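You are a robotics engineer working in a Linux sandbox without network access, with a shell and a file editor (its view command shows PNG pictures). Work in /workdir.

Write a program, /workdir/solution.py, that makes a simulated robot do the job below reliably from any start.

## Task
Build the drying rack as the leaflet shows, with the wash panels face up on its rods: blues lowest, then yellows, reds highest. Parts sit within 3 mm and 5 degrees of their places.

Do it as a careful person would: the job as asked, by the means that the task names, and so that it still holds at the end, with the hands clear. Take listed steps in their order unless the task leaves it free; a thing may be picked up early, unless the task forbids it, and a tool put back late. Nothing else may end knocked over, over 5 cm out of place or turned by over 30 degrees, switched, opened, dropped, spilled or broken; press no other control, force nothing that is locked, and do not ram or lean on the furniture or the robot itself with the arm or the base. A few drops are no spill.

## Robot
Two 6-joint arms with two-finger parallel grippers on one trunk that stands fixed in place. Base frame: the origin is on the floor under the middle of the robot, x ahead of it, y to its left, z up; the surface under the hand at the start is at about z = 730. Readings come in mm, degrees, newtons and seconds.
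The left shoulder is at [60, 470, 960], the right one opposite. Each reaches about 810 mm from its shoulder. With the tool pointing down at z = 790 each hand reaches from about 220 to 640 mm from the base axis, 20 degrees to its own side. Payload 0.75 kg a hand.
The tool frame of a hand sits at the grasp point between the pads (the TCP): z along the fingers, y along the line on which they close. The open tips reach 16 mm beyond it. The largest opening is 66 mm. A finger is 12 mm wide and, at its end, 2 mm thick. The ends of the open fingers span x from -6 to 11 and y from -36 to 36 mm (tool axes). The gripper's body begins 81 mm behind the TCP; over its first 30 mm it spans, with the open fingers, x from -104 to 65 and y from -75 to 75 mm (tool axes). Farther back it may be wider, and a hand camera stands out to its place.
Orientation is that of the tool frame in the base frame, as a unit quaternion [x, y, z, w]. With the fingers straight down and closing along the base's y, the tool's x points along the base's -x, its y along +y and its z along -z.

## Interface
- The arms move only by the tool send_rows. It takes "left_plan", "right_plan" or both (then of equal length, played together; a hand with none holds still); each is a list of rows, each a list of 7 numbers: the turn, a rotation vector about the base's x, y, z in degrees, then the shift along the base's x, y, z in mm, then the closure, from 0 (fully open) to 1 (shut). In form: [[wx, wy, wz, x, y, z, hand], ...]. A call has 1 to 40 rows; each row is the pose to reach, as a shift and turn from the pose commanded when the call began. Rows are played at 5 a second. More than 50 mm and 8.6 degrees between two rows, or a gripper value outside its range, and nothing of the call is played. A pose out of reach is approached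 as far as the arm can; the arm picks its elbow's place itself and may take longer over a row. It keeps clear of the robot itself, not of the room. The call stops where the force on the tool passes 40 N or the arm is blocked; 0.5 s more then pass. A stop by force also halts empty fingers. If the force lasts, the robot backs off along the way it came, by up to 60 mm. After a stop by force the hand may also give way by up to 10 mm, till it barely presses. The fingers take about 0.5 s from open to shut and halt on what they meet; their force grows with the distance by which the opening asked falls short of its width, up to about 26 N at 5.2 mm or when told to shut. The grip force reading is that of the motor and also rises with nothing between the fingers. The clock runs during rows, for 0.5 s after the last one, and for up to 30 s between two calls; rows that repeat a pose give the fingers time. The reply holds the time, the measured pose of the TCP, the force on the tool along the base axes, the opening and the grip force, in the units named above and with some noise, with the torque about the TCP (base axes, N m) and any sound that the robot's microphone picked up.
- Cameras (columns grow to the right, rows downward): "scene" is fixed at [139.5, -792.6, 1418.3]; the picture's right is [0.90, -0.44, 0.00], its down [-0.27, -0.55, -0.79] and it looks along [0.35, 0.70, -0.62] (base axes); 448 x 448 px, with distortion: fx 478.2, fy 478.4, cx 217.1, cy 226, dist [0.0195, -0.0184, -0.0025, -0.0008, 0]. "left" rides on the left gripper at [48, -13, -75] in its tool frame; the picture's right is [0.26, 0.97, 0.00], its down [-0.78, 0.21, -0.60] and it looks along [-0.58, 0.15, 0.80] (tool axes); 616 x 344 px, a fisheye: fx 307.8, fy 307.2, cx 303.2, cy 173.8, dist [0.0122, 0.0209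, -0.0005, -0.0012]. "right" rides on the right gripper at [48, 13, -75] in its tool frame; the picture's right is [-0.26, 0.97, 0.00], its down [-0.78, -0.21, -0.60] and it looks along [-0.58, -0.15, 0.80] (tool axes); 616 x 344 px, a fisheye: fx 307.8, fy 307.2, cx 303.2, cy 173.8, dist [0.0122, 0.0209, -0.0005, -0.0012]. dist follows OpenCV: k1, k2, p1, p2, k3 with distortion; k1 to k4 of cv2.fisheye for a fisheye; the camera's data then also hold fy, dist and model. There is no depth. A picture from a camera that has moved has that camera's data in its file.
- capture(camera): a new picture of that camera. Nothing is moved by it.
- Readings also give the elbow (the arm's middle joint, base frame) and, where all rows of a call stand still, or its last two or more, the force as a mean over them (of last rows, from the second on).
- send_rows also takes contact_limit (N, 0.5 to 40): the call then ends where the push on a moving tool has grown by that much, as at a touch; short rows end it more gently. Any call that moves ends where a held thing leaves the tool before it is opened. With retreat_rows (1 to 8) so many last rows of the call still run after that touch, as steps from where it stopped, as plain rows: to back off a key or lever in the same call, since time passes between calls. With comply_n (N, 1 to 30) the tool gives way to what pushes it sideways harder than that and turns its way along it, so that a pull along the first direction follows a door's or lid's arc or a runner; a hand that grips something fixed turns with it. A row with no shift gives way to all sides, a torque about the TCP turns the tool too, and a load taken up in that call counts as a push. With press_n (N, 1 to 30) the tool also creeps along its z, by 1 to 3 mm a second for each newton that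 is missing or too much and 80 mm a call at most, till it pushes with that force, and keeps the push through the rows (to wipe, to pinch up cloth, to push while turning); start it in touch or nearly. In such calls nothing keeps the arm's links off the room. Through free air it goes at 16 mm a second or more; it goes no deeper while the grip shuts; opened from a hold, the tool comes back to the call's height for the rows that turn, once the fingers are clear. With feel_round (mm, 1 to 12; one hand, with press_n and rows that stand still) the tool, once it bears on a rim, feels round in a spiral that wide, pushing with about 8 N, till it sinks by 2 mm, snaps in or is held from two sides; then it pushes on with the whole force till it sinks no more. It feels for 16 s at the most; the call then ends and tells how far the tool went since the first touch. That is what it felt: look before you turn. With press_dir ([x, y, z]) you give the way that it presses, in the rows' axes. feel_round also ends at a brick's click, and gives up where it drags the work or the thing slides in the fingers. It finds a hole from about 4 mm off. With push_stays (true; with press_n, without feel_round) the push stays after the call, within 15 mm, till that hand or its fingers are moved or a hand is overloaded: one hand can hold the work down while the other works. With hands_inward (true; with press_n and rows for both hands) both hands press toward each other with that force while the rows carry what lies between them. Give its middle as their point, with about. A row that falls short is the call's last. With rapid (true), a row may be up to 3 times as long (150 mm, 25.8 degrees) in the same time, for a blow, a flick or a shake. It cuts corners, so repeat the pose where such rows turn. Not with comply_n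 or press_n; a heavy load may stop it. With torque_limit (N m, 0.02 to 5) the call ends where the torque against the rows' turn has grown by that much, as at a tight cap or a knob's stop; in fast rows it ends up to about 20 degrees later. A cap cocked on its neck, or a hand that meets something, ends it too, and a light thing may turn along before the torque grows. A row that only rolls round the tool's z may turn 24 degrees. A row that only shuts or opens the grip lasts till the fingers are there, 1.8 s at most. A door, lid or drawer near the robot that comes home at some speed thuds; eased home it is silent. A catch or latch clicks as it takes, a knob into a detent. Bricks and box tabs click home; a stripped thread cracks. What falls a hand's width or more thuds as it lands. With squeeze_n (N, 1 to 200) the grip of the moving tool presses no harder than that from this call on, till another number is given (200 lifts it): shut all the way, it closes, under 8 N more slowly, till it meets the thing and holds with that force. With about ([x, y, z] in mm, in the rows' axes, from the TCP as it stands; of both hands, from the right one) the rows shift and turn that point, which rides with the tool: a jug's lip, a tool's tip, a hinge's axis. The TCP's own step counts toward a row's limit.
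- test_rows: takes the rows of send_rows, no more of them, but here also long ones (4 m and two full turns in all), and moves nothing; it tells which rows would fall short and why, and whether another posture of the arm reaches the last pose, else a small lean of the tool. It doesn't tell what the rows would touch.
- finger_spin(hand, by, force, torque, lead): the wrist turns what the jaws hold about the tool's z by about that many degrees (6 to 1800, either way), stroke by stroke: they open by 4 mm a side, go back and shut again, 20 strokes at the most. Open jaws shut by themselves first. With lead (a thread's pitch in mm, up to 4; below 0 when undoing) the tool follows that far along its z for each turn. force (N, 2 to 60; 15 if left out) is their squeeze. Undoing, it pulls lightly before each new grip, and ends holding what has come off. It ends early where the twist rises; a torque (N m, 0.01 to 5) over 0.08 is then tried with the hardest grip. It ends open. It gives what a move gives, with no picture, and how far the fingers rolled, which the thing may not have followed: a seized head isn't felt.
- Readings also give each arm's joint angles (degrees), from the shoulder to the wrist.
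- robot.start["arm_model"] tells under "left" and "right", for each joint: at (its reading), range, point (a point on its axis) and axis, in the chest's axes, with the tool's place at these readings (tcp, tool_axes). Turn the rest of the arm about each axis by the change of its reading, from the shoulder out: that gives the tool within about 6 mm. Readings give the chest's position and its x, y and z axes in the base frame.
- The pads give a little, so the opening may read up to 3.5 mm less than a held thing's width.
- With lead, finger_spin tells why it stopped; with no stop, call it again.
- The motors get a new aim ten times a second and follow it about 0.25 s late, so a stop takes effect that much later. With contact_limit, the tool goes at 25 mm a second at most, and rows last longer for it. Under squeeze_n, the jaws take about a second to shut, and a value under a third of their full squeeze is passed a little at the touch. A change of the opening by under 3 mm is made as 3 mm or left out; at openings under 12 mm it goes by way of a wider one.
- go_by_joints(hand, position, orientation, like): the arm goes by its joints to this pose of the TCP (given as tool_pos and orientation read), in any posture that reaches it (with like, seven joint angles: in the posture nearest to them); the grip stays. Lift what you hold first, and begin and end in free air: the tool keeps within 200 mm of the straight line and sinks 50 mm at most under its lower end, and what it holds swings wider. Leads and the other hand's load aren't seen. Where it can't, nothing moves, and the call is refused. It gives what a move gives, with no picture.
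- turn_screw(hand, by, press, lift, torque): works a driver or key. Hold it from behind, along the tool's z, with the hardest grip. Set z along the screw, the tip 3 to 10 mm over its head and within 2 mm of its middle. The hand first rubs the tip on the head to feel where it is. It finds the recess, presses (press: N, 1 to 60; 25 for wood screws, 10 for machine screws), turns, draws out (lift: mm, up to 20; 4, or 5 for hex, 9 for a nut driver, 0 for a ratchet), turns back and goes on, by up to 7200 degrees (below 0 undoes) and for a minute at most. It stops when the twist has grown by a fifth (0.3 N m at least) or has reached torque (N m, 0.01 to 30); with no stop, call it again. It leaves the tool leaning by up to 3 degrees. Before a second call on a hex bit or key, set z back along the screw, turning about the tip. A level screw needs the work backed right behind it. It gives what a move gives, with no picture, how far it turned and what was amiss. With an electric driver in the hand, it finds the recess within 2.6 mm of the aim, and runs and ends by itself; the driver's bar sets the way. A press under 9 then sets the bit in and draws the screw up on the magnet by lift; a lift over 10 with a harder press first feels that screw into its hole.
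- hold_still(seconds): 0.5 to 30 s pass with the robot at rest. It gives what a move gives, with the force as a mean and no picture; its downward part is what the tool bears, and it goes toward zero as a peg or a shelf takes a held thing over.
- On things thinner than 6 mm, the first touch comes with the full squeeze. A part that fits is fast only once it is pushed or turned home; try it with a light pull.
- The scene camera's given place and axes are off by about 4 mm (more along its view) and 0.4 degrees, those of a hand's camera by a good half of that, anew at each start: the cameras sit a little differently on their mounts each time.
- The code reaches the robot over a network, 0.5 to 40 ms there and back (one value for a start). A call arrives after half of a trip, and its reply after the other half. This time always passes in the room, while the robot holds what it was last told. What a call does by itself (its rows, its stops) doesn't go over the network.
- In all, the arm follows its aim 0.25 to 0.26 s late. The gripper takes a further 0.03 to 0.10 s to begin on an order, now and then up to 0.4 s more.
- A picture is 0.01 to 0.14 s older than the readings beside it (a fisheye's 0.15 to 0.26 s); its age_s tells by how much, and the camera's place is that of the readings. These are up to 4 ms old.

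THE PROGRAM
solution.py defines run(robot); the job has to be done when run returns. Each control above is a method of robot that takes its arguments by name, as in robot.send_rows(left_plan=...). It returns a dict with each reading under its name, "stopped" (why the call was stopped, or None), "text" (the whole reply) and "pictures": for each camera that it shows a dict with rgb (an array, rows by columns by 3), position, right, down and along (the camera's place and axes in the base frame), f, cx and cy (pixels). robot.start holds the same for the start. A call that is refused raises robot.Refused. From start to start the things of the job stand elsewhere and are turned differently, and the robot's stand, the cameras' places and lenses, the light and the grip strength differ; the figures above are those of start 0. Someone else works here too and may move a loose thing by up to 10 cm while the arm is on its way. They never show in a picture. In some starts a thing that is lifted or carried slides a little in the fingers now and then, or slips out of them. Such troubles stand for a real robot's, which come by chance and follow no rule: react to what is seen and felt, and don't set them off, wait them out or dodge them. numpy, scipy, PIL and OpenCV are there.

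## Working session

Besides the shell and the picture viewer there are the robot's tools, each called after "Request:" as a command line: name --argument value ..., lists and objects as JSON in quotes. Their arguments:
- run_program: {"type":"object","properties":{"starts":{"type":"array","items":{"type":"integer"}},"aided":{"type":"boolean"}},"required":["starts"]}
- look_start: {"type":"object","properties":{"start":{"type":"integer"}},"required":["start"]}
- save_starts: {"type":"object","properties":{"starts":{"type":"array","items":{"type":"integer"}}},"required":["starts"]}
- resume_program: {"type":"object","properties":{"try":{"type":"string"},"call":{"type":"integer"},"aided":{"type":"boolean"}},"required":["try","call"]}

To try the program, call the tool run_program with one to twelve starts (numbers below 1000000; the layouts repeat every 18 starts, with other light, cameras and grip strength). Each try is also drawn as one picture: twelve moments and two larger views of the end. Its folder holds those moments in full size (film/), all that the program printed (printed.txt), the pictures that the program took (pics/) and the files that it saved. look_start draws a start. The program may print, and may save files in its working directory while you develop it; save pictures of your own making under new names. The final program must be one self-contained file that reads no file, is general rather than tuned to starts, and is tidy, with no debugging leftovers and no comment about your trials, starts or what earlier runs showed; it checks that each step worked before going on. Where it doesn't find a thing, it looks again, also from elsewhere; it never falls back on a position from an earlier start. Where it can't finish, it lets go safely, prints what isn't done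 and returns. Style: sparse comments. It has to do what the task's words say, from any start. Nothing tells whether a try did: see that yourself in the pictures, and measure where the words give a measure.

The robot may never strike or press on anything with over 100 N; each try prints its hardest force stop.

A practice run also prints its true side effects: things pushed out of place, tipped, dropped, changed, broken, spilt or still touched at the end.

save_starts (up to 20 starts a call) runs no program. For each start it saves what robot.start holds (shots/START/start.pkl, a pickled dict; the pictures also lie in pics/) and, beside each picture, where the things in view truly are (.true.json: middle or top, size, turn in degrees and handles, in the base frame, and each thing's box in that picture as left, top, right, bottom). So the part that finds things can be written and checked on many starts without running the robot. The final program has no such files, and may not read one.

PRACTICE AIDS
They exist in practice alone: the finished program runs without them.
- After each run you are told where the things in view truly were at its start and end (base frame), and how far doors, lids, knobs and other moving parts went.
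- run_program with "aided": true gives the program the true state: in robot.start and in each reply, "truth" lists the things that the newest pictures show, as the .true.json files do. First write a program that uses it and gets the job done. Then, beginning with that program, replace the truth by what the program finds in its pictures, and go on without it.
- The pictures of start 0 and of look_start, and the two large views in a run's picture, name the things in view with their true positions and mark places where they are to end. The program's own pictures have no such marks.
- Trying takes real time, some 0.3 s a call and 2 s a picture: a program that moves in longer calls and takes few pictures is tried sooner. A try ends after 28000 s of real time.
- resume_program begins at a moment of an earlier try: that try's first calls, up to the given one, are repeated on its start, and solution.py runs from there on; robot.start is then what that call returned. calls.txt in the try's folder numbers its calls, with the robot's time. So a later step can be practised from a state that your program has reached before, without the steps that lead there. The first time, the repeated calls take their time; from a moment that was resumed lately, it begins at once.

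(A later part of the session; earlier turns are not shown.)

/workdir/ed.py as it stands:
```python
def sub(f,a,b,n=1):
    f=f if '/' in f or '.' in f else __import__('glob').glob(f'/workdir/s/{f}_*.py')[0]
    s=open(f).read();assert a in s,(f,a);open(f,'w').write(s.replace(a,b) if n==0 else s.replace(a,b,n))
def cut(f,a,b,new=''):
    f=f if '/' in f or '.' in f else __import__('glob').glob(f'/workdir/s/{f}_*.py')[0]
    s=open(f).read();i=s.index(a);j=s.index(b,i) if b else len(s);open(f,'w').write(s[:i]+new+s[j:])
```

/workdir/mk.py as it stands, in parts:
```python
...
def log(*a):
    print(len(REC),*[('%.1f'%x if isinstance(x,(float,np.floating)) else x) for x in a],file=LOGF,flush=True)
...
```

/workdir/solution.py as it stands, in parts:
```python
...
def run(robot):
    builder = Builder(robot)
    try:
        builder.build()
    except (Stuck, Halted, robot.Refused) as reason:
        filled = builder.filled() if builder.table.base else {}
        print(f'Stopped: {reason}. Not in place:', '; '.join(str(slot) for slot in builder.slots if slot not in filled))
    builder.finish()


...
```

```bash
cd /workdir && cat s/h_table.py; python -m pyflakes --version 2>&1 | head -1
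```

```text
# ---------------------------------------------------------------- what is where

PARTS = {PANEL: 6, SIDE: 6, CAP: 2, ROD: 6}
HUES = {'ultramarine': 238, 'phthalo': 196, 'gamboge': 43, 'lemon': 58, 'scarlet': 4, 'rose': 340}
# How a part may rest: its turn, and the height that it rests at.
RESTS = {PANEL: [(UPRIGHT, MAT_Z + STANDS[PANEL][1]), (UPRIGHT, MAT_Z), (UPRIGHT, TABLE_Z)],
         ROD: [(UPRIGHT, MAT_Z + STANDS[ROD][1]), (UPRIGHT, MAT_Z), (UPRIGHT, TABLE_Z)],
         SIDE: [(UPRIGHT, MAT_Z), (UPRIGHT, TABLE_Z), (LYING, TABLE_Z), (LYING, MAT_Z)],
         CAP: [(UPRIGHT, MAT_Z), (UPRIGHT, TABLE_Z), (LYING, TABLE_Z), (LYING, MAT_Z)]}


class Table:
    """The things on the table, as the hand cameras have shown them."""

    def __init__(self, arms):
        self.arms, self.things, self.fixtures, self.stands = arms, [], [Thing(BODY, pose())], []
        self.mat = self.base = None
        self.pictures = 0

    def picture(self, arm):
        self.pictures += 1
        return View(arm, arm.robot.capture(camera=arm.name)['pictures'][arm.name], self.pictures)

    def parts(self, shape):
        return [thing for thing in self.things if thing.shape is shape]

    def area(self):
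        """The mat and the table around it, whose near edge is close to the mat's."""
        corners = apply(self.mat.T, MAT.corners[0])[:, :2]
        return np.array([corners.min(0) - [45, 220], corners.max(0) + [190, 220]])

    def terrain(self, without=None):
        return Terrain([thing for thing in self.things + self.fixtures
                        if thing is not without and thing.holder not in self.arms])

    def calibrate(self, views):
        """Finds the base and the mat, and with them the errors of both arms."""
        for _, T in proposals(BASE, UPRIGHT, MAT_Z, views, 3):
            for arm in self.arms:
                arm.error, arm.offset = np.zeros(15), np.zeros(15)
            base = Thing(BASE, T, (30, 30, 0.05, 0.05, 0.05, 10))
            adjust(self.arms + [base], views, [base], [], (45, 35, 25, 18, 12, 8))
            mat = Thing(MAT, proposals(MAT, UPRIGHT, TABLE_Z, views, 1)[0][1], (30, 30, 0.01, 0.001, 0.001, 5))
            adjust(self.arms + [base, mat], views, [base, mat], [base], (20, 15, 12, 8, 8, 5, 4, 3, 3, 2, 2))
            shares = [support(thing, views, [base])[0].mean() for thing in (base, mat)]
            log('calibrate', 100 * np.array(shares))  # dev
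            if min(shares) > 0.55:
                self.mat, self.base, self.things = mat, base, [mat, base]
                return True
        return False

    def find_leaflet(self, views):
        """It leans behind the mat, on the plane where the print of all views comes to match."""
        def ink(foot, half):
            ys = np.arange(-half, half, 3.0)
            lines = overlay(views, foot @ pose(R=rot(Y * (LEAFLET_LEAN - 90))), np.arange(0, 150, 3.0), ys, self.things)[0]
            amount = np.convolve((np.abs(lines) ** 2).mean(0), np.ones(LEAFLET_WIDTH // 3), 'same')
            return amount.max(), foot @ pose(Y * ys[amount.argmax()])

        foot = ink(self.mat.T @ pose(X * (MAT.high[0] + 60)), 700)[1]
        for shift, turn in ((15, 0), (0, 4), (5, 0), (0, 1.5)):
            tries = [ink(foot @ pose(X * k * shift, rot(Z * k * turn)), 270) for k in range(-3, 4)]
            foot = max(tries, key=lambda entry: entry[0])[1]
        self.fixtures.append(Thing(LEAFLET, foot))

    def align(self, view):
        """Lays a new view onto the known things, and follows the base, which slides easily."""
        self.base.doubt, self.base.offset = (2, 2, 0.05, 0.02, 0.02, 1), np.zeros(6)
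        adjust([view, self.base], [view], [thing for thing in self.things if thing.holder not in self.arms],
               self.things, (7, 5, 4, 3, 2, 2))
        view.arm.slack = view.slack

    def rack(self):
        return [self.base] + [thing for thing in self.things if thing.holder is self.base and thing.shape in (SIDE, CAP)]

    def align_to_rack(self, views, without):
        for view in views:
            view.offset = np.zeros(6)
        adjust(views, views, [thing for thing in self.rack() if thing is not without], self.things, (3, 2, 2))

    def find_base(self, views, rack):
        before = self.base.local
        for T in [before] + [T for _, T in proposals(BASE, UPRIGHT, MAT_Z, views, 4, self.area())]:
            self.base.local, self.base.doubt, self.base.offset = T, (10, 10, 0.05, 0.02, 0.02, 5), np.zeros(6)
            adjust([self.base], views, rack, self.things, (16, 11, 8, 5, 4, 3, 2, 2))
            if borne_out(rack, views, self.things):
                return True
        self.base.local = before
        return False

    def on_rack(self, part):
        return inside(apply(inv(self.base.T) @ part.T, part.shape.skin), BASE.body + [[0, 0, 0], [0, 0, 300]], 3).any()

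    def lift_out(self, part):
        """Corrects a fit that has sunk into the mat or the table."""
        points = apply(part.T, part.shape.skin)
        over_mat = (np.abs(apply(inv(self.mat.T), points)[:, :2]) < MAT.high[:2] - 4).all(1)
        part.set(raised(part.T, max(0, (np.where(over_mat, MAT_Z, TABLE_Z) - points[:, 2]).max())))

    def pinned(self, part):
        """Whether something lies on the part."""
        swept = np.vstack([apply(raised(part.T, dz), part.shape.skin) for dz in range(2, 20, 2)])
        return any(other.middle[2] > part.middle[2] + 2 and inside(apply(inv(other.T), swept), other.shape.body, -0.3).any()
                   for other in self.things[2:])

    def refine(self, views):
        for thing in self.things:
            thing.offset = np.zeros(6)
        adjust(self.arms + self.things + views, views, self.things, self.things, (4, 3, 2, 2))

    def name_panels(self, views):
        panels = [panel for panel in self.parts(PANEL) if panel.colour is None]
        names = [name for name in HUES if name not in [panel.colour for panel in self.parts(PANEL)]]
        hues = np.array([paint_hue(panel, views, self.things) for panel in panels])
        misfit = wrapped(hues[:, None] - np.array([HUES[name] for name in names])) ** 2
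        for i, j in zip(*linear_sum_assignment(misfit)):
            panels[i].colour = names[j]
            log('panel', names[j], hues[i], panels[i].middle)  # dev

    def note_stands(self):
        for shape, (stand, height) in STANDS.items():
            for part in self.parts(shape):
                if abs(part.T[2, 3] - ROD_RADIUS * (shape is ROD) - MAT_Z - height) < 2:
                    self.fixtures.append(Thing(stand, part.T))
                    self.stands.append((shape, part.T))

    def impossible(self, thing):
        """Whether a thing would float, or be sunk into something else."""
        def share_in(other, depth):
            return inside(apply(inv(other.T), points), other.shape.body, -depth).mean()

        points = apply(thing.T, thing.shape.skin)
        return (points[:, 2].min() < TABLE_Z - 4 or share_in(self.mat, 4) > 0
                or any(share_in(other, 1) > 0.06 or norm(other.middle - thing.middle) < 8 for other in self.things[1:])
                or any(share_in(other, 1) > 0.5 for other in self.fixtures)
                or self.terrain().room(thing.T[None], thing.shape.skin)[0, 0] > 13)

    def find(self, shape, views, area, thorough):
        """Adds the missing parts of a shape that the views show; returns the likely places of others."""
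        wanted, found, doubtful = PARTS[shape] - len(self.parts(shape)), [], []
        if not wanted:
            return []
        for R, floor in RESTS[shape] if thorough else RESTS[shape][:1]:
            for score, T in proposals(shape, R, floor, views, wanted + 2, area, 2.0, self.things[1:]):
                if not self.impossible(Thing(shape, T)):
                    thing, shares = self.fitted(shape, T, LEVEL, views)
                    found.append((shares.mean() + score * (1.5 if shape is ROD else 0.3), thing, certain(shape, shares, score)))
        nearly = [thing.T @ about(shape.high * Z, X * roll) for _, thing, sure in sorted(found, key=lambda entry: -entry[0])[:3]
                  for roll in (-9, 9) if not sure]
        for T in nearly + leaning_poses(shape, views, area, self.things + self.fixtures) if thorough else []:
            thing, shares = self.fitted(shape, T, FREE, views)
            weight = evidence(thing, views, self.things)
            sure = weight > 90 and shares.min() > (0.85 if shape is ROD else 0.52 if weight > 200 and shares.mean() > 0.6 else 0.68)
            found.append((shares.mean() + 1.1 * (shape is ROD), thing, sure))
        for _, thing, sure in sorted(found, key=lambda entry: -entry[0]):
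            if len(self.parts(shape)) < PARTS[shape] and not self.impossible(thing):
                if len(doubtful) < 3 or sure: log('  found', shape.name, 100 * support(thing, views, self.things)[0], 100 * _, thing.middle, thing.T[:3, 2], thing.doubt is FREE, 'sure' * int(sure))  # dev
                if sure:
                    self.things.append(thing)
                elif all(norm(thing.middle - place) > 40 for place in doubtful):
                    doubtful.append(thing.middle)
        return doubtful[:2] if len(self.parts(shape)) < PARTS[shape] else []

    def fitted(self, shape, T, doubt, views):
        """A new thing fitted from this pose, and its support; at a tie, a panel has its label at the far end."""
        thing = Thing(shape, T)
        thing.since = views[0].number
        starts = [T, T @ about(PAINT.mean(0), Z * 180)] if shape is PANEL else [T]
        reaches = (9, 7, 5, 4, 3, 2, 2) if doubt is FREE else (6, 4, 3, 2)
        return thing, fit(thing, sorted(starts, key=lambda T: -T[0, 0]), doubt, views, self.things, reaches)

    def find_all(self, views, thorough):
        return [place for shape in PARTS for place in self.find(shape, views, self.area(), thorough)]

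    def berths(self, shape, terrain, on_base, R, yaws, at_rim=False):
        """Free places to put a part down between two grips, turned by R, each with a penalty."""
        spots = grid(span(-140, 140, 10), span(-400, 400, 12), yaws)
        spots = spots[(np.abs(spots[:, :2]) > [105, 370]).any(1)] if at_rim else spots
        spots = spots[np.argsort(np.abs(spots[:, 1] + self.mat.T[1, 3]) + np.random.default_rng(0).uniform(0, 330, len(spots)))]
        corners = shape.boxes.reshape(-1, 3) @ R.T
        low, high = corners.min(0), corners.max(0)
        sole = grid(span(low[0], high[0], 8), span(low[1], high[1], 8), [0]) @ R
        poses = np.tile(np.eye(4), (len(spots), 1, 1))
        poses[:, :3, :3], poses[:, :2, 3] = rot(spots[:, 2:] * Z) @ R, spots[:, :2]
        poses = raised(self.mat.T @ poses, MAT_HEIGHT + (ROD_RADIUS if shape is ROD else -low[2]))
        found = []
        for T in np.array_split(poses, 20):
            ground = terrain.under(apply(T, sole))
            floor = ground[..., 0].max(1)
            tight, snug, close = (ground[..., 2:5].max(1) > floor[:, None] + Terrain.MARGINS[2:5, 1] + 1).T
            free = (np.abs(floor - MAT_Z) < 1) | (np.abs(floor - MAT_Z - BASE_HEIGHT) < 1) & (shape is SIDE and on_base)
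            free &= (ground[..., 0].min(1) > floor - 1) & ~tight
            found += zip(raised(T, (floor - MAT_Z)[:, None])[free], 3 * (shape in STANDS) + (3 * snug + close)[free])
        vacant = [T for kind, T in self.stands if kind is shape and terrain.under(apply(T, sole))[:, 0].max() < T[2, 3] + 2]
        return found[:300] + found[300::40] + [(T @ about(shape.middle, rotvec(R)), 0) for T in vacant]

    def perches(self, height, terrain):
        """Free places on the rack's rods where a panel can wait for the other hand, each with a penalty."""
        found = []
        for x, y, yaw in grid((0, -12), span(-48, 48, 12), span(-40, 40, 10)):
            local = pose((x, y, height), rot(Z * yaw))
            T = self.base.T @ local
            if (np.abs(apply(local, PANEL.skin)[:, 1]).max() < STACK_Y - 14
                    and terrain.under(apply(T, PANEL.skin))[:, 2].max() < T[2, 3] + 4.5):
                found.append((T, abs(x) / 12 + abs(yaw) / 20))
        return found


def borne_out(things, views, others):
    """Whether the views show these things where they are thought to be; None if they show too little of them."""
    hits, counts = np.sum([(shares * counts, counts) for shares, counts in (support(t, views, others) for t in things)], 0)
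    if counts.sum() < 25:
        return None
    return bool((hits > 0.38 * counts)[counts > 12].all() and hits.sum() > 0.5 * counts.sum())


def certain(shape, shares, score):
    """Whether edges and colours leave no doubt that a thing is there."""
    least = 0.72 if shape is ROD else 0.25 if shares.min() < 0.75 else 0.1
    return shares.min() > 0.53 and shares.mean() > (0.6 if shape is PANEL else 0.66) and score > least
python3.13: No module named pyflakes
```

```bash
cd /workdir && cat > e23.py <<'E'
from ed import *
sub('i',"except (Stuck, Halted, robot.Refused) as reason:","except Exception as reason:")
E
cat > unused.py <<'E'
import ast,re,collections
src=open('solution.py').read();tree=ast.parse(src)
words=collections.Counter(re.findall(r'[A-Za-z_]\w*',src))
for n in ast.walk(tree):
    if isinstance(n,(ast.FunctionDef,ast.ClassDef)) and words[n.name]<2 and n.name!='run' and not n.name.startswith('__'): print('def',n.name)
    if isinstance(n,ast.Name) and isinstance(n.ctx,ast.Store) and words[n.id]<2: print('name',n.id,n.lineno)
    if isinstance(n,ast.Attribute) and isinstance(n.ctx,ast.Store):
        if not any(isinstance(m,ast.Attribute) and isinstance(m.ctx,ast.Load) and m.attr==n.attr for m in ast.walk(tree)): print('attr',n.attr,n.lineno)
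    if isinstance(n,ast.alias) and words[(n.asname or n.name).split('.')[0]]<2: print('import',n.name)
    if isinstance(n,ast.FunctionDef):
        st={m.id for m in ast.walk(n) if isinstance(m,ast.Name) and isinstance(m.ctx,ast.Store)}|{a.arg for a in n.args.args}
        ld={m.id for m in ast.walk(n) if isinstance(m,ast.Name) and isinstance(m.ctx,ast.Load)}
        if st-ld-{'_','self'}: print('local',n.name,st-ld-{'_','self'})
print('longest',max(map(len,src.splitlines())),sum(len(l)>130 for l in src.splitlines()),'log' in words, 'dev' in words)
E
python mk.py final && python unused.py
```

```text
1978 lines
local finish {'attempt'}
longest 147 18 False False
```

```bash
cd /workdir && cat >> e23.py <<'E'
sub('i',"""        filled = builder.filled() if builder.table.base else {}
""","""        log(traceback.format_exc()[-900:])  # dev
        filled = builder.filled() if builder.table.base else {}
""")
sub('i',"""            for attempt in range(3):
                try:
                    if arm.load and arm.opening > 3:""","""            for _ in range(3):
                try:
                    if arm.load and arm.opening > 3:""")
sub('i',"except (Halted, Stuck):","except (Halted, Stuck, arm.robot.Refused):")
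E
python e23.py && python mk.py dev && rm -rf s032 && cp -r s s032
```

```text
2032 lines
```

Request:
run_program --starts '[97,98,99,101,102,103,104,105,106,108,109,110]'

```text
start 97: the program ran to its end; ended at 1529 s after 718 calls; force stops 0; side effects: none; picture: runs/032_start97/film.png
truly, at the start (base frame, mm): notched side middle [475.0, 220.0, 765.0], turned -90.0 degrees; rack rod middle [250.0, 340.0, 754.0], turned -90.0 degrees; ultramarine wash panel middle [314.0, -230.0, 753.0], turned -90.0 degrees; notched side middle [475.0, 268.0, 765.0], turned -90.0 degrees; rack rod middle [290.0, 340.0, 754.0], turned -90.0 degrees; phthalo blue wash panel middle [466.0, -145.0, 753.0], turned -90.0 degrees; notched side middle [475.0, 316.0, 765.0], turned -90.0 degrees; rack rod middle [330.0, 340.0, 754.0], turned -90.0 degrees; gamboge wash panel middle [314.0, -315.0, 753.0], turned -90.0 degrees; notched side middle [530.0, 368.0, 765.0], turned -97.0 degrees; rack rod middle [370.0, 340.0, 754.0], turned -90.0 degrees; lemon yellow wash panel middle [466.0, -230.0, 753.0], turned -90.0 degrees; notched side middle [475.0, 412.0, 765.0], turned -90.0 degrees; rack rod middle [250.0, 55.0, 754.0], turned -90.0 degrees; scarlet wash panel middle [466.0, -315.0, 753.0], turned -90.0 degrees; notched side middle [475.0, 460.0, 765.0], turned -90.0 degrees
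truly, at the end (base frame, mm): notched side middle [455.0, 146.0, 783.0], turned -90.0 degrees; rack rod middle [427.0, 56.0, 862.0], turned -90.0 degrees; ultramarine wash panel middle [455.0, 92.0, 797.0], turned -89.0 degrees; notched side middle [455.0, -34.0, 783.0], turned 90.0 degrees; rack rod middle [483.0, 55.0, 862.0], turned -90.0 degrees; phthalo blue wash panel middle [456.0, 20.0, 797.0], turned -90.0 degrees; notched side middle [455.0, 146.0, 819.0], turned -90.0 degrees; rack rod middle [483.0, 56.0, 826.0], turned -90.0 degrees; gamboge wash panel middle [457.0, 90.0, 833.0], turned -91.0 degrees; notched side middle [455.0, 146.0, 855.0], turned -90.0 degrees; rack rod middle [427.0, 56.0, 826.0], turned -90.0 degrees; lemon yellow wash panel middle [455.0, 19.0, 833.0], turned -90.0 degrees; notched side middle [455.0, -34.0, 855.0], turned 90.0 degrees; rack rod middle [427.0, 56.0, 790.0], turned -90.0 degrees; scarlet wash panel middle [454.0, 90.0, 869.0], turned -90.0 degrees; notched side middle [455.0, -34.0, 819.0], turned 90.0 degrees
Stopped: a panel is out of reach. Not in place: the right rose panel, 124 mm up; the left cap, 126 mm up; the right cap, 126 mm up

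start 98: the program ran to its end; ended at 1849 s after 848 calls; force stops 0; side effects: none; picture: runs/032_start98/film.png
truly, at the start (base frame, mm): notched side middle [575.0, 170.0, 765.0], turned -90.0 degrees; rack rod middle [350.0, 290.0, 754.0], turned -90.0 degrees; ultramarine wash panel middle [414.0, -280.0, 753.0], turned -90.0 degrees; notched side middle [575.0, 218.0, 765.0], turned -90.0 degrees; rack rod middle [390.0, 290.0, 754.0], turned -90.0 degrees; phthalo blue wash panel middle [566.0, -195.0, 753.0], turned -90.0 degrees; notched side middle [575.0, 266.0, 765.0], turned -90.0 degrees; rack rod middle [430.0, 290.0, 754.0], turned -90.0 degrees; gamboge wash panel middle [414.0, -365.0, 753.0], turned -90.0 degrees; notched side middle [611.0, 334.0, 765.0], turned 81.0 degrees; rack rod middle [470.0, 290.0, 754.0], turned -90.0 degrees; lemon yellow wash panel middle [566.0, -280.0, 753.0], turned -90.0 degrees; notched side middle [572.0, 470.0, 738.0], turned -86.0 degrees; rack rod middle [350.0, 5.0, 754.0], turned -90.0 degrees; scarlet wash panel middle [566.0, -365.0, 753.0], turned -90.0 degrees; notched side middle [575.0, 410.0, 765.0], turned -90.0 degrees
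truly, at the end (base frame, mm): notched side middle [555.0, 95.0, 783.0], turned -90.0 degrees; rack rod middle [583.0, 6.0, 826.0], turned 90.0 degrees; ultramarine wash panel middle [555.0, 40.0, 797.0], turned -89.0 degrees; notched side middle [555.0, -85.0, 783.0], turned 90.0 degrees; rack rod middle [584.0, 7.0, 862.0], turned 90.0 degrees; phthalo blue wash panel middle [555.0, -31.0, 797.0], turned -90.0 degrees; notched side middle [555.0, 95.0, 819.0], turned -90.0 degrees; rack rod middle [527.0, 4.0, 862.0], turned -90.0 degrees; gamboge wash panel middle [557.0, 40.0, 833.0], turned -90.0 degrees; notched side middle [555.0, 95.0, 855.0], turned 90.0 degrees; rack rod middle [527.0, 5.0, 826.0], turned -90.0 degrees; lemon yellow wash panel middle [555.0, -32.0, 833.0], turned -90.0 degrees; notched side middle [556.0, -85.0, 855.0], turned -90.0 degrees; rack rod middle [527.0, 3.0, 790.0], turned -90.0 degrees; scarlet wash panel middle [556.0, 41.0, 869.0], turned -90.0 degrees; notched side middle [555.0, -85.0, 819.0], turned 90.0 degrees

start 99: the program ran to its end; ended at 1870 s after 878 calls; force stops 0; side effects: none; picture: runs/032_start99/film.png
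truly, at the start (base frame, mm): notched side middle [475.0, 120.0, 765.0], turned -90.0 degrees; rack rod middle [250.0, 240.0, 754.0], turned -90.0 degrees; ultramarine wash panel middle [314.0, -330.0, 753.0], turned -90.0 degrees; notched side middle [475.0, 168.0, 765.0], turned -90.0 degrees; rack rod middle [290.0, 240.0, 754.0], turned -90.0 degrees; phthalo blue wash panel middle [466.0, -245.0, 753.0], turned -90.0 degrees; notched side middle [475.0, 216.0, 765.0], turned -90.0 degrees; rack rod middle [330.0, 240.0, 754.0], turned -90.0 degrees; gamboge wash panel middle [314.0, -415.0, 753.0], turned -90.0 degrees; notched side middle [475.0, 264.0, 765.0], turned -90.0 degrees; rack rod middle [370.0, 240.0, 754.0], turned -90.0 degrees; lemon yellow wash panel middle [466.0, -330.0, 753.0], turned -90.0 degrees; notched side middle [475.0, 312.0, 765.0], turned -90.0 degrees; rack rod middle [250.0, -45.0, 754.0], turned -90.0 degrees; scarlet wash panel middle [466.0, -415.0, 753.0], turned -90.0 degrees; notched side middle [468.0, 383.0, 765.0], turned 65.0 degrees
truly, at the end (base frame, mm): notched side middle [455.0, 45.0, 783.0], turned -90.0 degrees; rack rod middle [427.0, -45.0, 862.0], turned -90.0 degrees; ultramarine wash panel middle [454.0, -10.0, 797.0], turned -90.0 degrees; notched side middle [455.0, -135.0, 783.0], turned 90.0 degrees; rack rod middle [483.0, -46.0, 862.0], turned -90.0 degrees; phthalo blue wash panel middle [455.0, -81.0, 797.0], turned -90.0 degrees; notched side middle [454.0, -136.0, 819.0], turned 90.0 degrees; rack rod middle [426.0, -45.0, 826.0], turned -90.0 degrees; gamboge wash panel middle [454.0, -10.0, 833.0], turned -91.0 degrees; notched side middle [455.0, -136.0, 855.0], turned 90.0 degrees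; rack rod middle [482.0, -47.0, 826.0], turned -90.0 degrees; lemon yellow wash panel middle [455.0, -82.0, 833.0], turned -91.0 degrees; notched side middle [454.0, 45.0, 855.0], turned -90.0 degrees; rack rod middle [426.0, -46.0, 790.0], turned -90.0 degrees; scarlet wash panel middle [456.0, -10.0, 869.0], turned -90.0 degrees; notched side middle [454.0, 45.0, 819.0], turned 90.0 degrees

start 101: the program ran to its end; ended at 1806 s after 829 calls; force stops 0; side effects: none; picture: runs/032_start101/film.png
truly, at the start (base frame, mm): notched side middle [525.0, 170.0, 765.0], turned -90.0 degrees; rack rod middle [299.0, 290.0, 754.0], turned -90.0 degrees; ultramarine wash panel middle [364.0, -280.0, 753.0], turned -90.0 degrees; notched side middle [525.0, 218.0, 765.0], turned -90.0 degrees; rack rod middle [339.0, 290.0, 754.0], turned -90.0 degrees; phthalo blue wash panel middle [516.0, -195.0, 753.0], turned -90.0 degrees; notched side middle [525.0, 266.0, 765.0], turned -90.0 degrees; rack rod middle [379.0, 290.0, 754.0], turned -90.0 degrees; gamboge wash panel middle [364.0, -365.0, 753.0], turned -90.0 degrees; notched side middle [525.0, 314.0, 765.0], turned -90.0 degrees; rack rod middle [419.0, 290.0, 754.0], turned -90.0 degrees; lemon yellow wash panel middle [516.0, -280.0, 753.0], turned -90.0 degrees; notched side middle [525.0, 362.0, 765.0], turned -90.0 degrees; rack rod middle [300.0, 5.0, 754.0], turned -90.0 degrees; scarlet wash panel middle [516.0, -365.0, 753.0], turned -90.0 degrees; notched side middle [527.0, 433.0, 765.0], turned -130.0 degrees
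truly, at the end (base frame, mm): notched side middle [505.0, 95.0, 783.0], turned -90.0 degrees; rack rod middle [477.0, 6.0, 862.0], turned -90.0 degrees; ultramarine wash panel middle [506.0, 41.0, 797.0], turned -90.0 degrees; notched side middle [505.0, -85.0, 783.0], turned 90.0 degrees; rack rod middle [532.0, 4.0, 862.0], turned -90.0 degrees; phthalo blue wash panel middle [506.0, -30.0, 797.0], turned -90.0 degrees; notched side middle [505.0, -85.0, 819.0], turned 90.0 degrees; rack rod middle [477.0, 4.0, 826.0], turned -90.0 degrees; gamboge wash panel middle [505.0, 41.0, 833.0], turned -90.0 degrees; notched side middle [505.0, -85.0, 855.0], turned 90.0 degrees; rack rod middle [532.0, 4.0, 826.0], turned -90.0 degrees; lemon yellow wash panel middle [505.0, -31.0, 833.0], turned -90.0 degrees; notched side middle [505.0, 95.0, 855.0], turned -90.0 degrees; rack rod middle [477.0, 4.0, 790.0], turned -90.0 degrees; scarlet wash panel middle [505.0, 40.0, 869.0], turned -90.0 degrees; notched side middle [505.0, 95.0, 819.0], turned -90.0 degrees

start 102: the program ran to its end; ended at 2054 s after 946 calls; force stops 0; side effects: none; picture: runs/032_start102/film.png
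truly, at the start (base frame, mm): notched side middle [575.0, 170.0, 765.0], turned -90.0 degrees; rack rod middle [350.0, 290.0, 754.0], turned -90.0 degrees; ultramarine wash panel middle [414.0, -280.0, 753.0], turned -90.0 degrees; notched side middle [610.0, 215.0, 765.0], turned 78.0 degrees; rack rod middle [390.0, 290.0, 754.0], turned -90.0 degrees; phthalo blue wash panel middle [566.0, -195.0, 753.0], turned -90.0 degrees; notched side middle [575.0, 266.0, 765.0], turned -90.0 degrees; rack rod middle [430.0, 290.0, 754.0], turned -90.0 degrees; gamboge wash panel middle [414.0, -365.0, 753.0], turned -90.0 degrees; notched side middle [425.0, 426.0, 765.0], turned 98.0 degrees; rack rod middle [470.0, 290.0, 754.0], turned -90.0 degrees; lemon yellow wash panel middle [566.0, -280.0, 753.0], turned -90.0 degrees; notched side middle [575.0, 362.0, 765.0], turned -90.0 degrees; rack rod middle [350.0, 5.0, 754.0], turned -90.0 degrees; scarlet wash panel middle [566.0, -365.0, 753.0], turned -90.0 degrees; notched side middle [576.0, 431.0, 765.0], turned 124.0 degrees
truly, at the end (base frame, mm): notched side middle [555.0, 95.0, 783.0], turned -90.0 degrees; rack rod middle [528.0, 4.0, 862.0], turned -89.0 degrees; ultramarine wash panel middle [556.0, 41.0, 797.0], turned -90.0 degrees; notched side middle [556.0, -85.0, 783.0], turned -90.0 degrees; rack rod middle [583.0, 4.0, 862.0], turned 90.0 degrees; phthalo blue wash panel middle [555.0, -31.0, 797.0], turned -90.0 degrees; notched side middle [555.0, 95.0, 819.0], turned -90.0 degrees; rack rod middle [527.0, 5.0, 826.0], turned -90.0 degrees; gamboge wash panel middle [556.0, 41.0, 833.0], turned -90.0 degrees; notched side middle [556.0, -85.0, 855.0], turned -90.0 degrees; rack rod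 middle [584.0, 6.0, 826.0], turned -90.0 degrees; lemon yellow wash panel middle [555.0, -31.0, 833.0], turned -90.0 degrees; notched side middle [555.0, 95.0, 855.0], turned -90.0 degrees; rack rod middle [528.0, 6.0, 790.0], turned -90.0 degrees; scarlet wash panel middle [556.0, 41.0, 869.0], turned -90.0 degrees; notched side middle [556.0, -85.0, 819.0], turned -90.0 degrees

start 103: the program ran to its end; ended at 1766 s after 827 calls; force stops 0; side effects: none; picture: runs/032_start103/film.png
truly, at the start (base frame, mm): notched side middle [525.0, 170.0, 765.0], turned -90.0 degrees; rack rod middle [299.0, 290.0, 754.0], turned -90.0 degrees; ultramarine wash panel middle [364.0, -280.0, 753.0], turned -90.0 degrees; notched side middle [525.0, 218.0, 765.0], turned -90.0 degrees; rack rod middle [339.0, 290.0, 754.0], turned -90.0 degrees; phthalo blue wash panel middle [516.0, -195.0, 753.0], turned -90.0 degrees; notched side middle [525.0, 266.0, 765.0], turned -90.0 degrees; rack rod middle [379.0, 290.0, 754.0], turned -90.0 degrees; gamboge wash panel middle [364.0, -365.0, 753.0], turned -90.0 degrees; notched side middle [505.0, 327.0, 765.0], turned 91.0 degrees; rack rod middle [419.0, 290.0, 754.0], turned -90.0 degrees; lemon yellow wash panel middle [516.0, -280.0, 753.0], turned -90.0 degrees; notched side middle [523.0, 475.0, 738.0], turned 179.0 degrees; rack rod middle [300.0, 5.0, 754.0], turned -90.0 degrees; scarlet wash panel middle [516.0, -365.0, 753.0], turned -90.0 degrees; notched side middle [525.0, 410.0, 765.0], turned -90.0 degrees
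truly, at the end (base frame, mm): notched side middle [505.0, 95.0, 783.0], turned -90.0 degrees; rack rod middle [476.0, 6.0, 862.0], turned -90.0 degrees; ultramarine wash panel middle [505.0, 41.0, 797.0], turned -90.0 degrees; notched side middle [505.0, -84.0, 783.0], turned 90.0 degrees; rack rod middle [532.0, 5.0, 862.0], turned -90.0 degrees; phthalo blue wash panel middle [503.0, -31.0, 797.0], turned -90.0 degrees; notched side middle [505.0, 95.0, 819.0], turned -90.0 degrees; rack rod middle [476.0, 5.0, 826.0], turned -90.0 degrees; gamboge wash panel middle [504.0, 41.0, 833.0], turned -90.0 degrees; notched side middle [504.0, 95.0, 855.0], turned 90.0 degrees; rack rod middle [532.0, 5.0, 826.0], turned -90.0 degrees; lemon yellow wash panel middle [504.0, -31.0, 833.0], turned -90.0 degrees; notched side middle [504.0, -84.0, 855.0], turned 90.0 degrees; rack rod middle [477.0, 5.0, 790.0], turned -90.0 degrees; scarlet wash panel middle [504.0, 41.0, 869.0], turned -90.0 degrees; notched side middle [504.0, -85.0, 819.0], turned 90.0 degrees

start 104: the program ran to its end; ended at 1810 s after 834 calls; force stops 0; side effects: none; picture: runs/032_start104/film.png
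truly, at the start (base frame, mm): notched side middle [575.0, 220.0, 765.0], turned -90.0 degrees; rack rod middle [350.0, 340.0, 754.0], turned -90.0 degrees; ultramarine wash panel middle [414.0, -230.0, 753.0], turned -90.0 degrees; notched side middle [575.0, 268.0, 765.0], turned -90.0 degrees; rack rod middle [390.0, 340.0, 754.0], turned -90.0 degrees; phthalo blue wash panel middle [566.0, -145.0, 753.0], turned -90.0 degrees; notched side middle [575.0, 316.0, 765.0], turned -90.0 degrees; rack rod middle [430.0, 340.0, 754.0], turned -90.0 degrees; gamboge wash panel middle [414.0, -315.0, 753.0], turned -90.0 degrees; notched side middle [575.0, 364.0, 765.0], turned -90.0 degrees; rack rod middle [470.0, 340.0, 754.0], turned -90.0 degrees; lemon yellow wash panel middle [566.0, -230.0, 753.0], turned -90.0 degrees; notched side middle [510.0, 520.0, 738.0], turned 89.0 degrees; rack rod middle [350.0, 55.0, 754.0], turned -90.0 degrees; scarlet wash panel middle [566.0, -315.0, 753.0], turned -90.0 degrees; notched side middle [575.0, 460.0, 765.0], turned -90.0 degrees
truly, at the end (base frame, mm): notched side middle [555.0, 145.0, 783.0], turned -90.0 degrees; rack rod middle [583.0, 55.0, 862.0], turned 90.0 degrees; ultramarine wash panel middle [556.0, 90.0, 797.0], turned -90.0 degrees; notched side middle [555.0, -35.0, 783.0], turned 90.0 degrees; rack rod middle [527.0, 55.0, 862.0], turned -90.0 degrees; phthalo blue wash panel middle [556.0, 18.0, 797.0], turned -90.0 degrees; notched side middle [556.0, -35.0, 819.0], turned 90.0 degrees; rack rod middle [527.0, 54.0, 826.0], turned -90.0 degrees; gamboge wash panel middle [555.0, 90.0, 833.0], turned -90.0 degrees; notched side middle [555.0, 146.0, 855.0], turned -90.0 degrees; rack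 rod middle [583.0, 54.0, 826.0], turned -90.0 degrees; lemon yellow wash panel middle [555.0, 18.0, 833.0], turned -90.0 degrees; notched side middle [556.0, -35.0, 855.0], turned 90.0 degrees; rack rod middle [527.0, 55.0, 790.0], turned -90.0 degrees; scarlet wash panel middle [555.0, 90.0, 869.0], turned -90.0 degrees; notched side middle [555.0, 146.0, 819.0], turned -90.0 degrees

start 105: the program ran to its end; ended at 1898 s after 899 calls; force stops 0; side effects: none; picture: runs/032_start105/film.png
truly, at the start (base frame, mm): notched side middle [575.0, 220.0, 765.0], turned -90.0 degrees; rack rod middle [350.0, 340.0, 754.0], turned -90.0 degrees; ultramarine wash panel middle [414.0, -230.0, 753.0], turned -90.0 degrees; notched side middle [575.0, 268.0, 765.0], turned -90.0 degrees; rack rod middle [390.0, 340.0, 754.0], turned -90.0 degrees; phthalo blue wash panel middle [566.0, -145.0, 753.0], turned -90.0 degrees; notched side middle [575.0, 316.0, 765.0], turned -90.0 degrees; rack rod middle [430.0, 340.0, 754.0], turned -90.0 degrees; gamboge wash panel middle [414.0, -315.0, 753.0], turned -90.0 degrees; notched side middle [575.0, 364.0, 765.0], turned -90.0 degrees; rack rod middle [470.0, 340.0, 754.0], turned -90.0 degrees; lemon yellow wash panel middle [566.0, -230.0, 753.0], turned -90.0 degrees; notched side middle [575.0, 412.0, 765.0], turned -90.0 degrees; rack rod middle [350.0, 55.0, 754.0], turned -90.0 degrees; scarlet wash panel middle [566.0, -315.0, 753.0], turned -90.0 degrees; notched side middle [575.0, 460.0, 765.0], turned -90.0 degrees
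truly, at the end (base frame, mm): notched side middle [555.0, 145.0, 783.0], turned -90.0 degrees; rack rod middle [527.0, 56.0, 826.0], turned -90.0 degrees; ultramarine wash panel middle [556.0, 91.0, 797.0], turned -90.0 degrees; notched side middle [555.0, -35.0, 783.0], turned -90.0 degrees; rack rod middle [527.0, 55.0, 862.0], turned -90.0 degrees; phthalo blue wash panel middle [556.0, 21.0, 797.0], turned -91.0 degrees; notched side middle [555.0, 145.0, 819.0], turned -90.0 degrees; rack rod middle [584.0, 54.0, 862.0], turned -90.0 degrees; gamboge wash panel middle [556.0, 90.0, 833.0], turned -90.0 degrees; notched side middle [556.0, -35.0, 855.0], turned 90.0 degrees; rack rod middle [582.0, 55.0, 826.0], turned -90.0 degrees; lemon yellow wash panel middle [556.0, 19.0, 833.0], turned -90.0 degrees; notched side middle [555.0, 145.0, 855.0], turned -90.0 degrees; rack rod middle [526.0, 55.0, 790.0], turned -90.0 degrees; scarlet wash panel middle [556.0, 92.0, 869.0], turned -90.0 degrees; notched side middle [555.0, -35.0, 819.0], turned 90.0 degrees

start 106: the program ran to its end; ended at 2692 s after 1187 calls; force stops 0; side effects: none; picture: runs/032_start106/film.png
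truly, at the start (base frame, mm): notched side middle [625.0, 120.0, 765.0], turned -90.0 degrees; rack rod middle [400.0, 240.0, 754.0], turned -90.0 degrees; ultramarine wash panel middle [464.0, -330.0, 753.0], turned -90.0 degrees; notched side middle [625.0, 168.0, 765.0], turned -90.0 degrees; rack rod middle [440.0, 240.0, 754.0], turned -90.0 degrees; phthalo blue wash panel middle [616.0, -245.0, 753.0], turned -90.0 degrees; notched side middle [633.0, 214.0, 765.0], turned 86.0 degrees; rack rod middle [480.0, 240.0, 754.0], turned -90.0 degrees; gamboge wash panel middle [464.0, -415.0, 753.0], turned -90.0 degrees; notched side middle [625.0, 264.0, 765.0], turned -90.0 degrees; rack rod middle [520.0, 240.0, 754.0], turned -90.0 degrees; lemon yellow wash panel middle [616.0, -330.0, 753.0], turned -90.0 degrees; notched side middle [625.0, 312.0, 765.0], turned -90.0 degrees; rack rod middle [400.0, -45.0, 754.0], turned -90.0 degrees; scarlet wash panel middle [616.0, -415.0, 753.0], turned -90.0 degrees; notched side middle [625.0, 360.0, 765.0], turned -90.0 degrees
truly, at the end (base frame, mm): notched side middle [605.0, 45.0, 783.0], turned -90.0 degrees; rack rod middle [577.0, -45.0, 862.0], turned -90.0 degrees; ultramarine wash panel middle [604.0, -10.0, 797.0], turned -90.0 degrees; notched side middle [605.0, 45.0, 819.0], turned -90.0 degrees; rack rod middle [634.0, -44.0, 862.0], turned -90.0 degrees; phthalo blue wash panel middle [605.0, -82.0, 797.0], turned -90.0 degrees; notched side middle [606.0, 45.0, 855.0], turned 90.0 degrees; rack rod middle [577.0, -44.0, 826.0], turned -90.0 degrees; gamboge wash panel middle [604.0, -10.0, 833.0], turned -89.0 degrees; notched side middle [606.0, -135.0, 855.0], turned 90.0 degrees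; rack rod middle [633.0, -46.0, 826.0], turned -90.0 degrees; lemon yellow wash panel middle [605.0, -82.0, 833.0], turned -90.0 degrees; notched side middle [606.0, -135.0, 819.0], turned 90.0 degrees; rack rod middle [577.0, -47.0, 790.0], turned -90.0 degrees; scarlet wash panel middle [603.0, -10.0, 869.0], turned -90.0 degrees; notched side middle [605.0, -135.0, 783.0], turned -90.0 degrees

start 108: the program ran to its end; ended at 1876 s after 875 calls; force stops 0; side effects: none; picture: runs/032_start108/film.png
truly, at the start (base frame, mm): notched side middle [525.0, 120.0, 765.0], turned -90.0 degrees; rack rod middle [300.0, 240.0, 754.0], turned -90.0 degrees; ultramarine wash panel middle [364.0, -330.0, 753.0], turned -90.0 degrees; notched side middle [525.0, 168.0, 765.0], turned -90.0 degrees; rack rod middle [340.0, 240.0, 754.0], turned -90.0 degrees; phthalo blue wash panel middle [516.0, -245.0, 753.0], turned -90.0 degrees; notched side middle [525.0, 216.0, 765.0], turned -90.0 degrees; rack rod middle [380.0, 240.0, 754.0], turned -90.0 degrees; gamboge wash panel middle [364.0, -415.0, 753.0], turned -90.0 degrees; notched side middle [525.0, 264.0, 765.0], turned -90.0 degrees; rack rod middle [420.0, 240.0, 754.0], turned -90.0 degrees; lemon yellow wash panel middle [516.0, -330.0, 753.0], turned -90.0 degrees; notched side middle [562.0, 307.0, 765.0], turned 83.0 degrees; rack rod middle [300.0, -45.0, 754.0], turned -90.0 degrees; scarlet wash panel middle [516.0, -415.0, 753.0], turned -90.0 degrees; notched side middle [477.0, 426.0, 738.0], turned 6.0 degrees
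truly, at the end (base frame, mm): notched side middle [505.0, 45.0, 783.0], turned -90.0 degrees; rack rod middle [533.0, -45.0, 826.0], turned 90.0 degrees; ultramarine wash panel middle [506.0, -9.0, 797.0], turned -90.0 degrees; notched side middle [505.0, -135.0, 783.0], turned 90.0 degrees; rack rod middle [533.0, -46.0, 862.0], turned 91.0 degrees; phthalo blue wash panel middle [505.0, -80.0, 797.0], turned -90.0 degrees; notched side middle [505.0, 45.0, 819.0], turned -90.0 degrees; rack rod middle [477.0, -46.0, 862.0], turned -90.0 degrees; gamboge wash panel middle [506.0, -10.0, 833.0], turned -90.0 degrees; notched side middle [506.0, -135.0, 819.0], turned -90.0 degrees; rack rod middle [477.0, -46.0, 826.0], turned -90.0 degrees; lemon yellow wash panel middle [506.0, -81.0, 833.0], turned -90.0 degrees; notched side middle [504.0, 45.0, 855.0], turned 90.0 degrees; rack rod middle [477.0, -43.0, 790.0], turned -90.0 degrees; scarlet wash panel middle [505.0, -9.0, 869.0], turned -89.0 degrees; notched side middle [506.0, -134.0, 855.0], turned -90.0 degrees

start 109: the program ran to its end; ended at 2608 s after 1163 calls; force stops 0; side effects: none; picture: runs/032_start109/film.png
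truly, at the start (base frame, mm): notched side middle [625.0, 120.0, 765.0], turned -90.0 degrees; rack rod middle [400.0, 240.0, 754.0], turned -90.0 degrees; ultramarine wash panel middle [464.0, -330.0, 753.0], turned -90.0 degrees; notched side middle [625.0, 168.0, 765.0], turned -90.0 degrees; rack rod middle [440.0, 240.0, 754.0], turned -90.0 degrees; phthalo blue wash panel middle [616.0, -245.0, 753.0], turned -90.0 degrees; notched side middle [613.0, 224.0, 765.0], turned 95.0 degrees; rack rod middle [480.0, 240.0, 754.0], turned -90.0 degrees; gamboge wash panel middle [464.0, -415.0, 753.0], turned -90.0 degrees; notched side middle [625.0, 264.0, 765.0], turned -90.0 degrees; rack rod middle [520.0, 240.0, 754.0], turned -90.0 degrees; lemon yellow wash panel middle [616.0, -330.0, 753.0], turned -90.0 degrees; notched side middle [625.0, 312.0, 765.0], turned -90.0 degrees; rack rod middle [400.0, -45.0, 754.0], turned -90.0 degrees; scarlet wash panel middle [616.0, -415.0, 753.0], turned -90.0 degrees; notched side middle [621.0, 428.0, 738.0], turned 20.0 degrees
truly, at the end (base frame, mm): notched side middle [605.0, 45.0, 783.0], turned -90.0 degrees; rack rod middle [576.0, -44.0, 862.0], turned -90.0 degrees; ultramarine wash panel middle [606.0, -9.0, 797.0], turned -90.0 degrees; notched side middle [605.0, -135.0, 783.0], turned -90.0 degrees; rack rod middle [633.0, -44.0, 862.0], turned -90.0 degrees; phthalo blue wash panel middle [605.0, -80.0, 797.0], turned -90.0 degrees; notched side middle [605.0, 45.0, 819.0], turned 90.0 degrees; rack rod middle [576.0, -44.0, 826.0], turned -90.0 degrees; gamboge wash panel middle [606.0, -9.0, 833.0], turned -90.0 degrees; notched side middle [604.0, 45.0, 855.0], turned -90.0 degrees; rack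 rod middle [632.0, -45.0, 826.0], turned -90.0 degrees; lemon yellow wash panel middle [607.0, -81.0, 833.0], turned -90.0 degrees; notched side middle [605.0, -135.0, 819.0], turned 90.0 degrees; rack rod middle [577.0, -43.0, 790.0], turned -90.0 degrees; scarlet wash panel middle [606.0, -9.0, 869.0], turned -90.0 degrees; notched side middle [604.0, -135.0, 855.0], turned -90.0 degrees

start 110: the program ran to its end; ended at 2207 s after 975 calls; force stops 0; side effects: none; picture: runs/032_start110/film.png
truly, at the start (base frame, mm): notched side middle [570.0, 208.0, 765.0], turned -105.0 degrees; rack rod middle [349.0, 340.0, 754.0], turned -90.0 degrees; ultramarine wash panel middle [414.0, -230.0, 753.0], turned -90.0 degrees; notched side middle [575.0, 268.0, 765.0], turned -90.0 degrees; rack rod middle [389.0, 340.0, 754.0], turned -90.0 degrees; phthalo blue wash panel middle [566.0, -145.0, 753.0], turned -90.0 degrees; notched side middle [575.0, 316.0, 765.0], turned -90.0 degrees; rack rod middle [429.0, 340.0, 754.0], turned -90.0 degrees; gamboge wash panel middle [414.0, -315.0, 753.0], turned -90.0 degrees; notched side middle [575.0, 364.0, 765.0], turned -90.0 degrees; rack rod middle [469.0, 340.0, 754.0], turned -90.0 degrees; lemon yellow wash panel middle [566.0, -230.0, 753.0], turned -90.0 degrees; notched side middle [608.0, 472.0, 765.0], turned -69.0 degrees; rack rod middle [350.0, 55.0, 754.0], turned -90.0 degrees; scarlet wash panel middle [566.0, -315.0, 753.0], turned -90.0 degrees; notched side middle [431.0, 511.0, 738.0], turned -178.0 degrees
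truly, at the end (base frame, mm): notched side middle [555.0, 145.0, 783.0], turned -90.0 degrees; rack rod middle [583.0, 56.0, 826.0], turned 90.0 degrees; ultramarine wash panel middle [556.0, 91.0, 797.0], turned -90.0 degrees; notched side middle [556.0, -35.0, 783.0], turned 90.0 degrees; rack rod middle [527.0, 55.0, 826.0], turned -90.0 degrees; phthalo blue wash panel middle [555.0, 19.0, 797.0], turned -90.0 degrees; notched side middle [556.0, -35.0, 819.0], turned 90.0 degrees; rack rod middle [583.0, 55.0, 862.0], turned 91.0 degrees; gamboge wash panel middle [557.0, 92.0, 833.0], turned -90.0 degrees; notched side middle [555.0, 145.0, 855.0], turned -90.0 degrees; rack rod middle [527.0, 54.0, 862.0], turned -89.0 degrees; lemon yellow wash panel middle [555.0, 19.0, 833.0], turned -90.0 degrees; notched side middle [554.0, 145.0, 819.0], turned -90.0 degrees; rack rod middle [527.0, 55.0, 790.0], turned -90.0 degrees; scarlet wash panel middle [555.0, 91.0, 869.0], turned -90.0 degrees; notched side middle [556.0, -35.0, 855.0], turned 90.0 degrees
```

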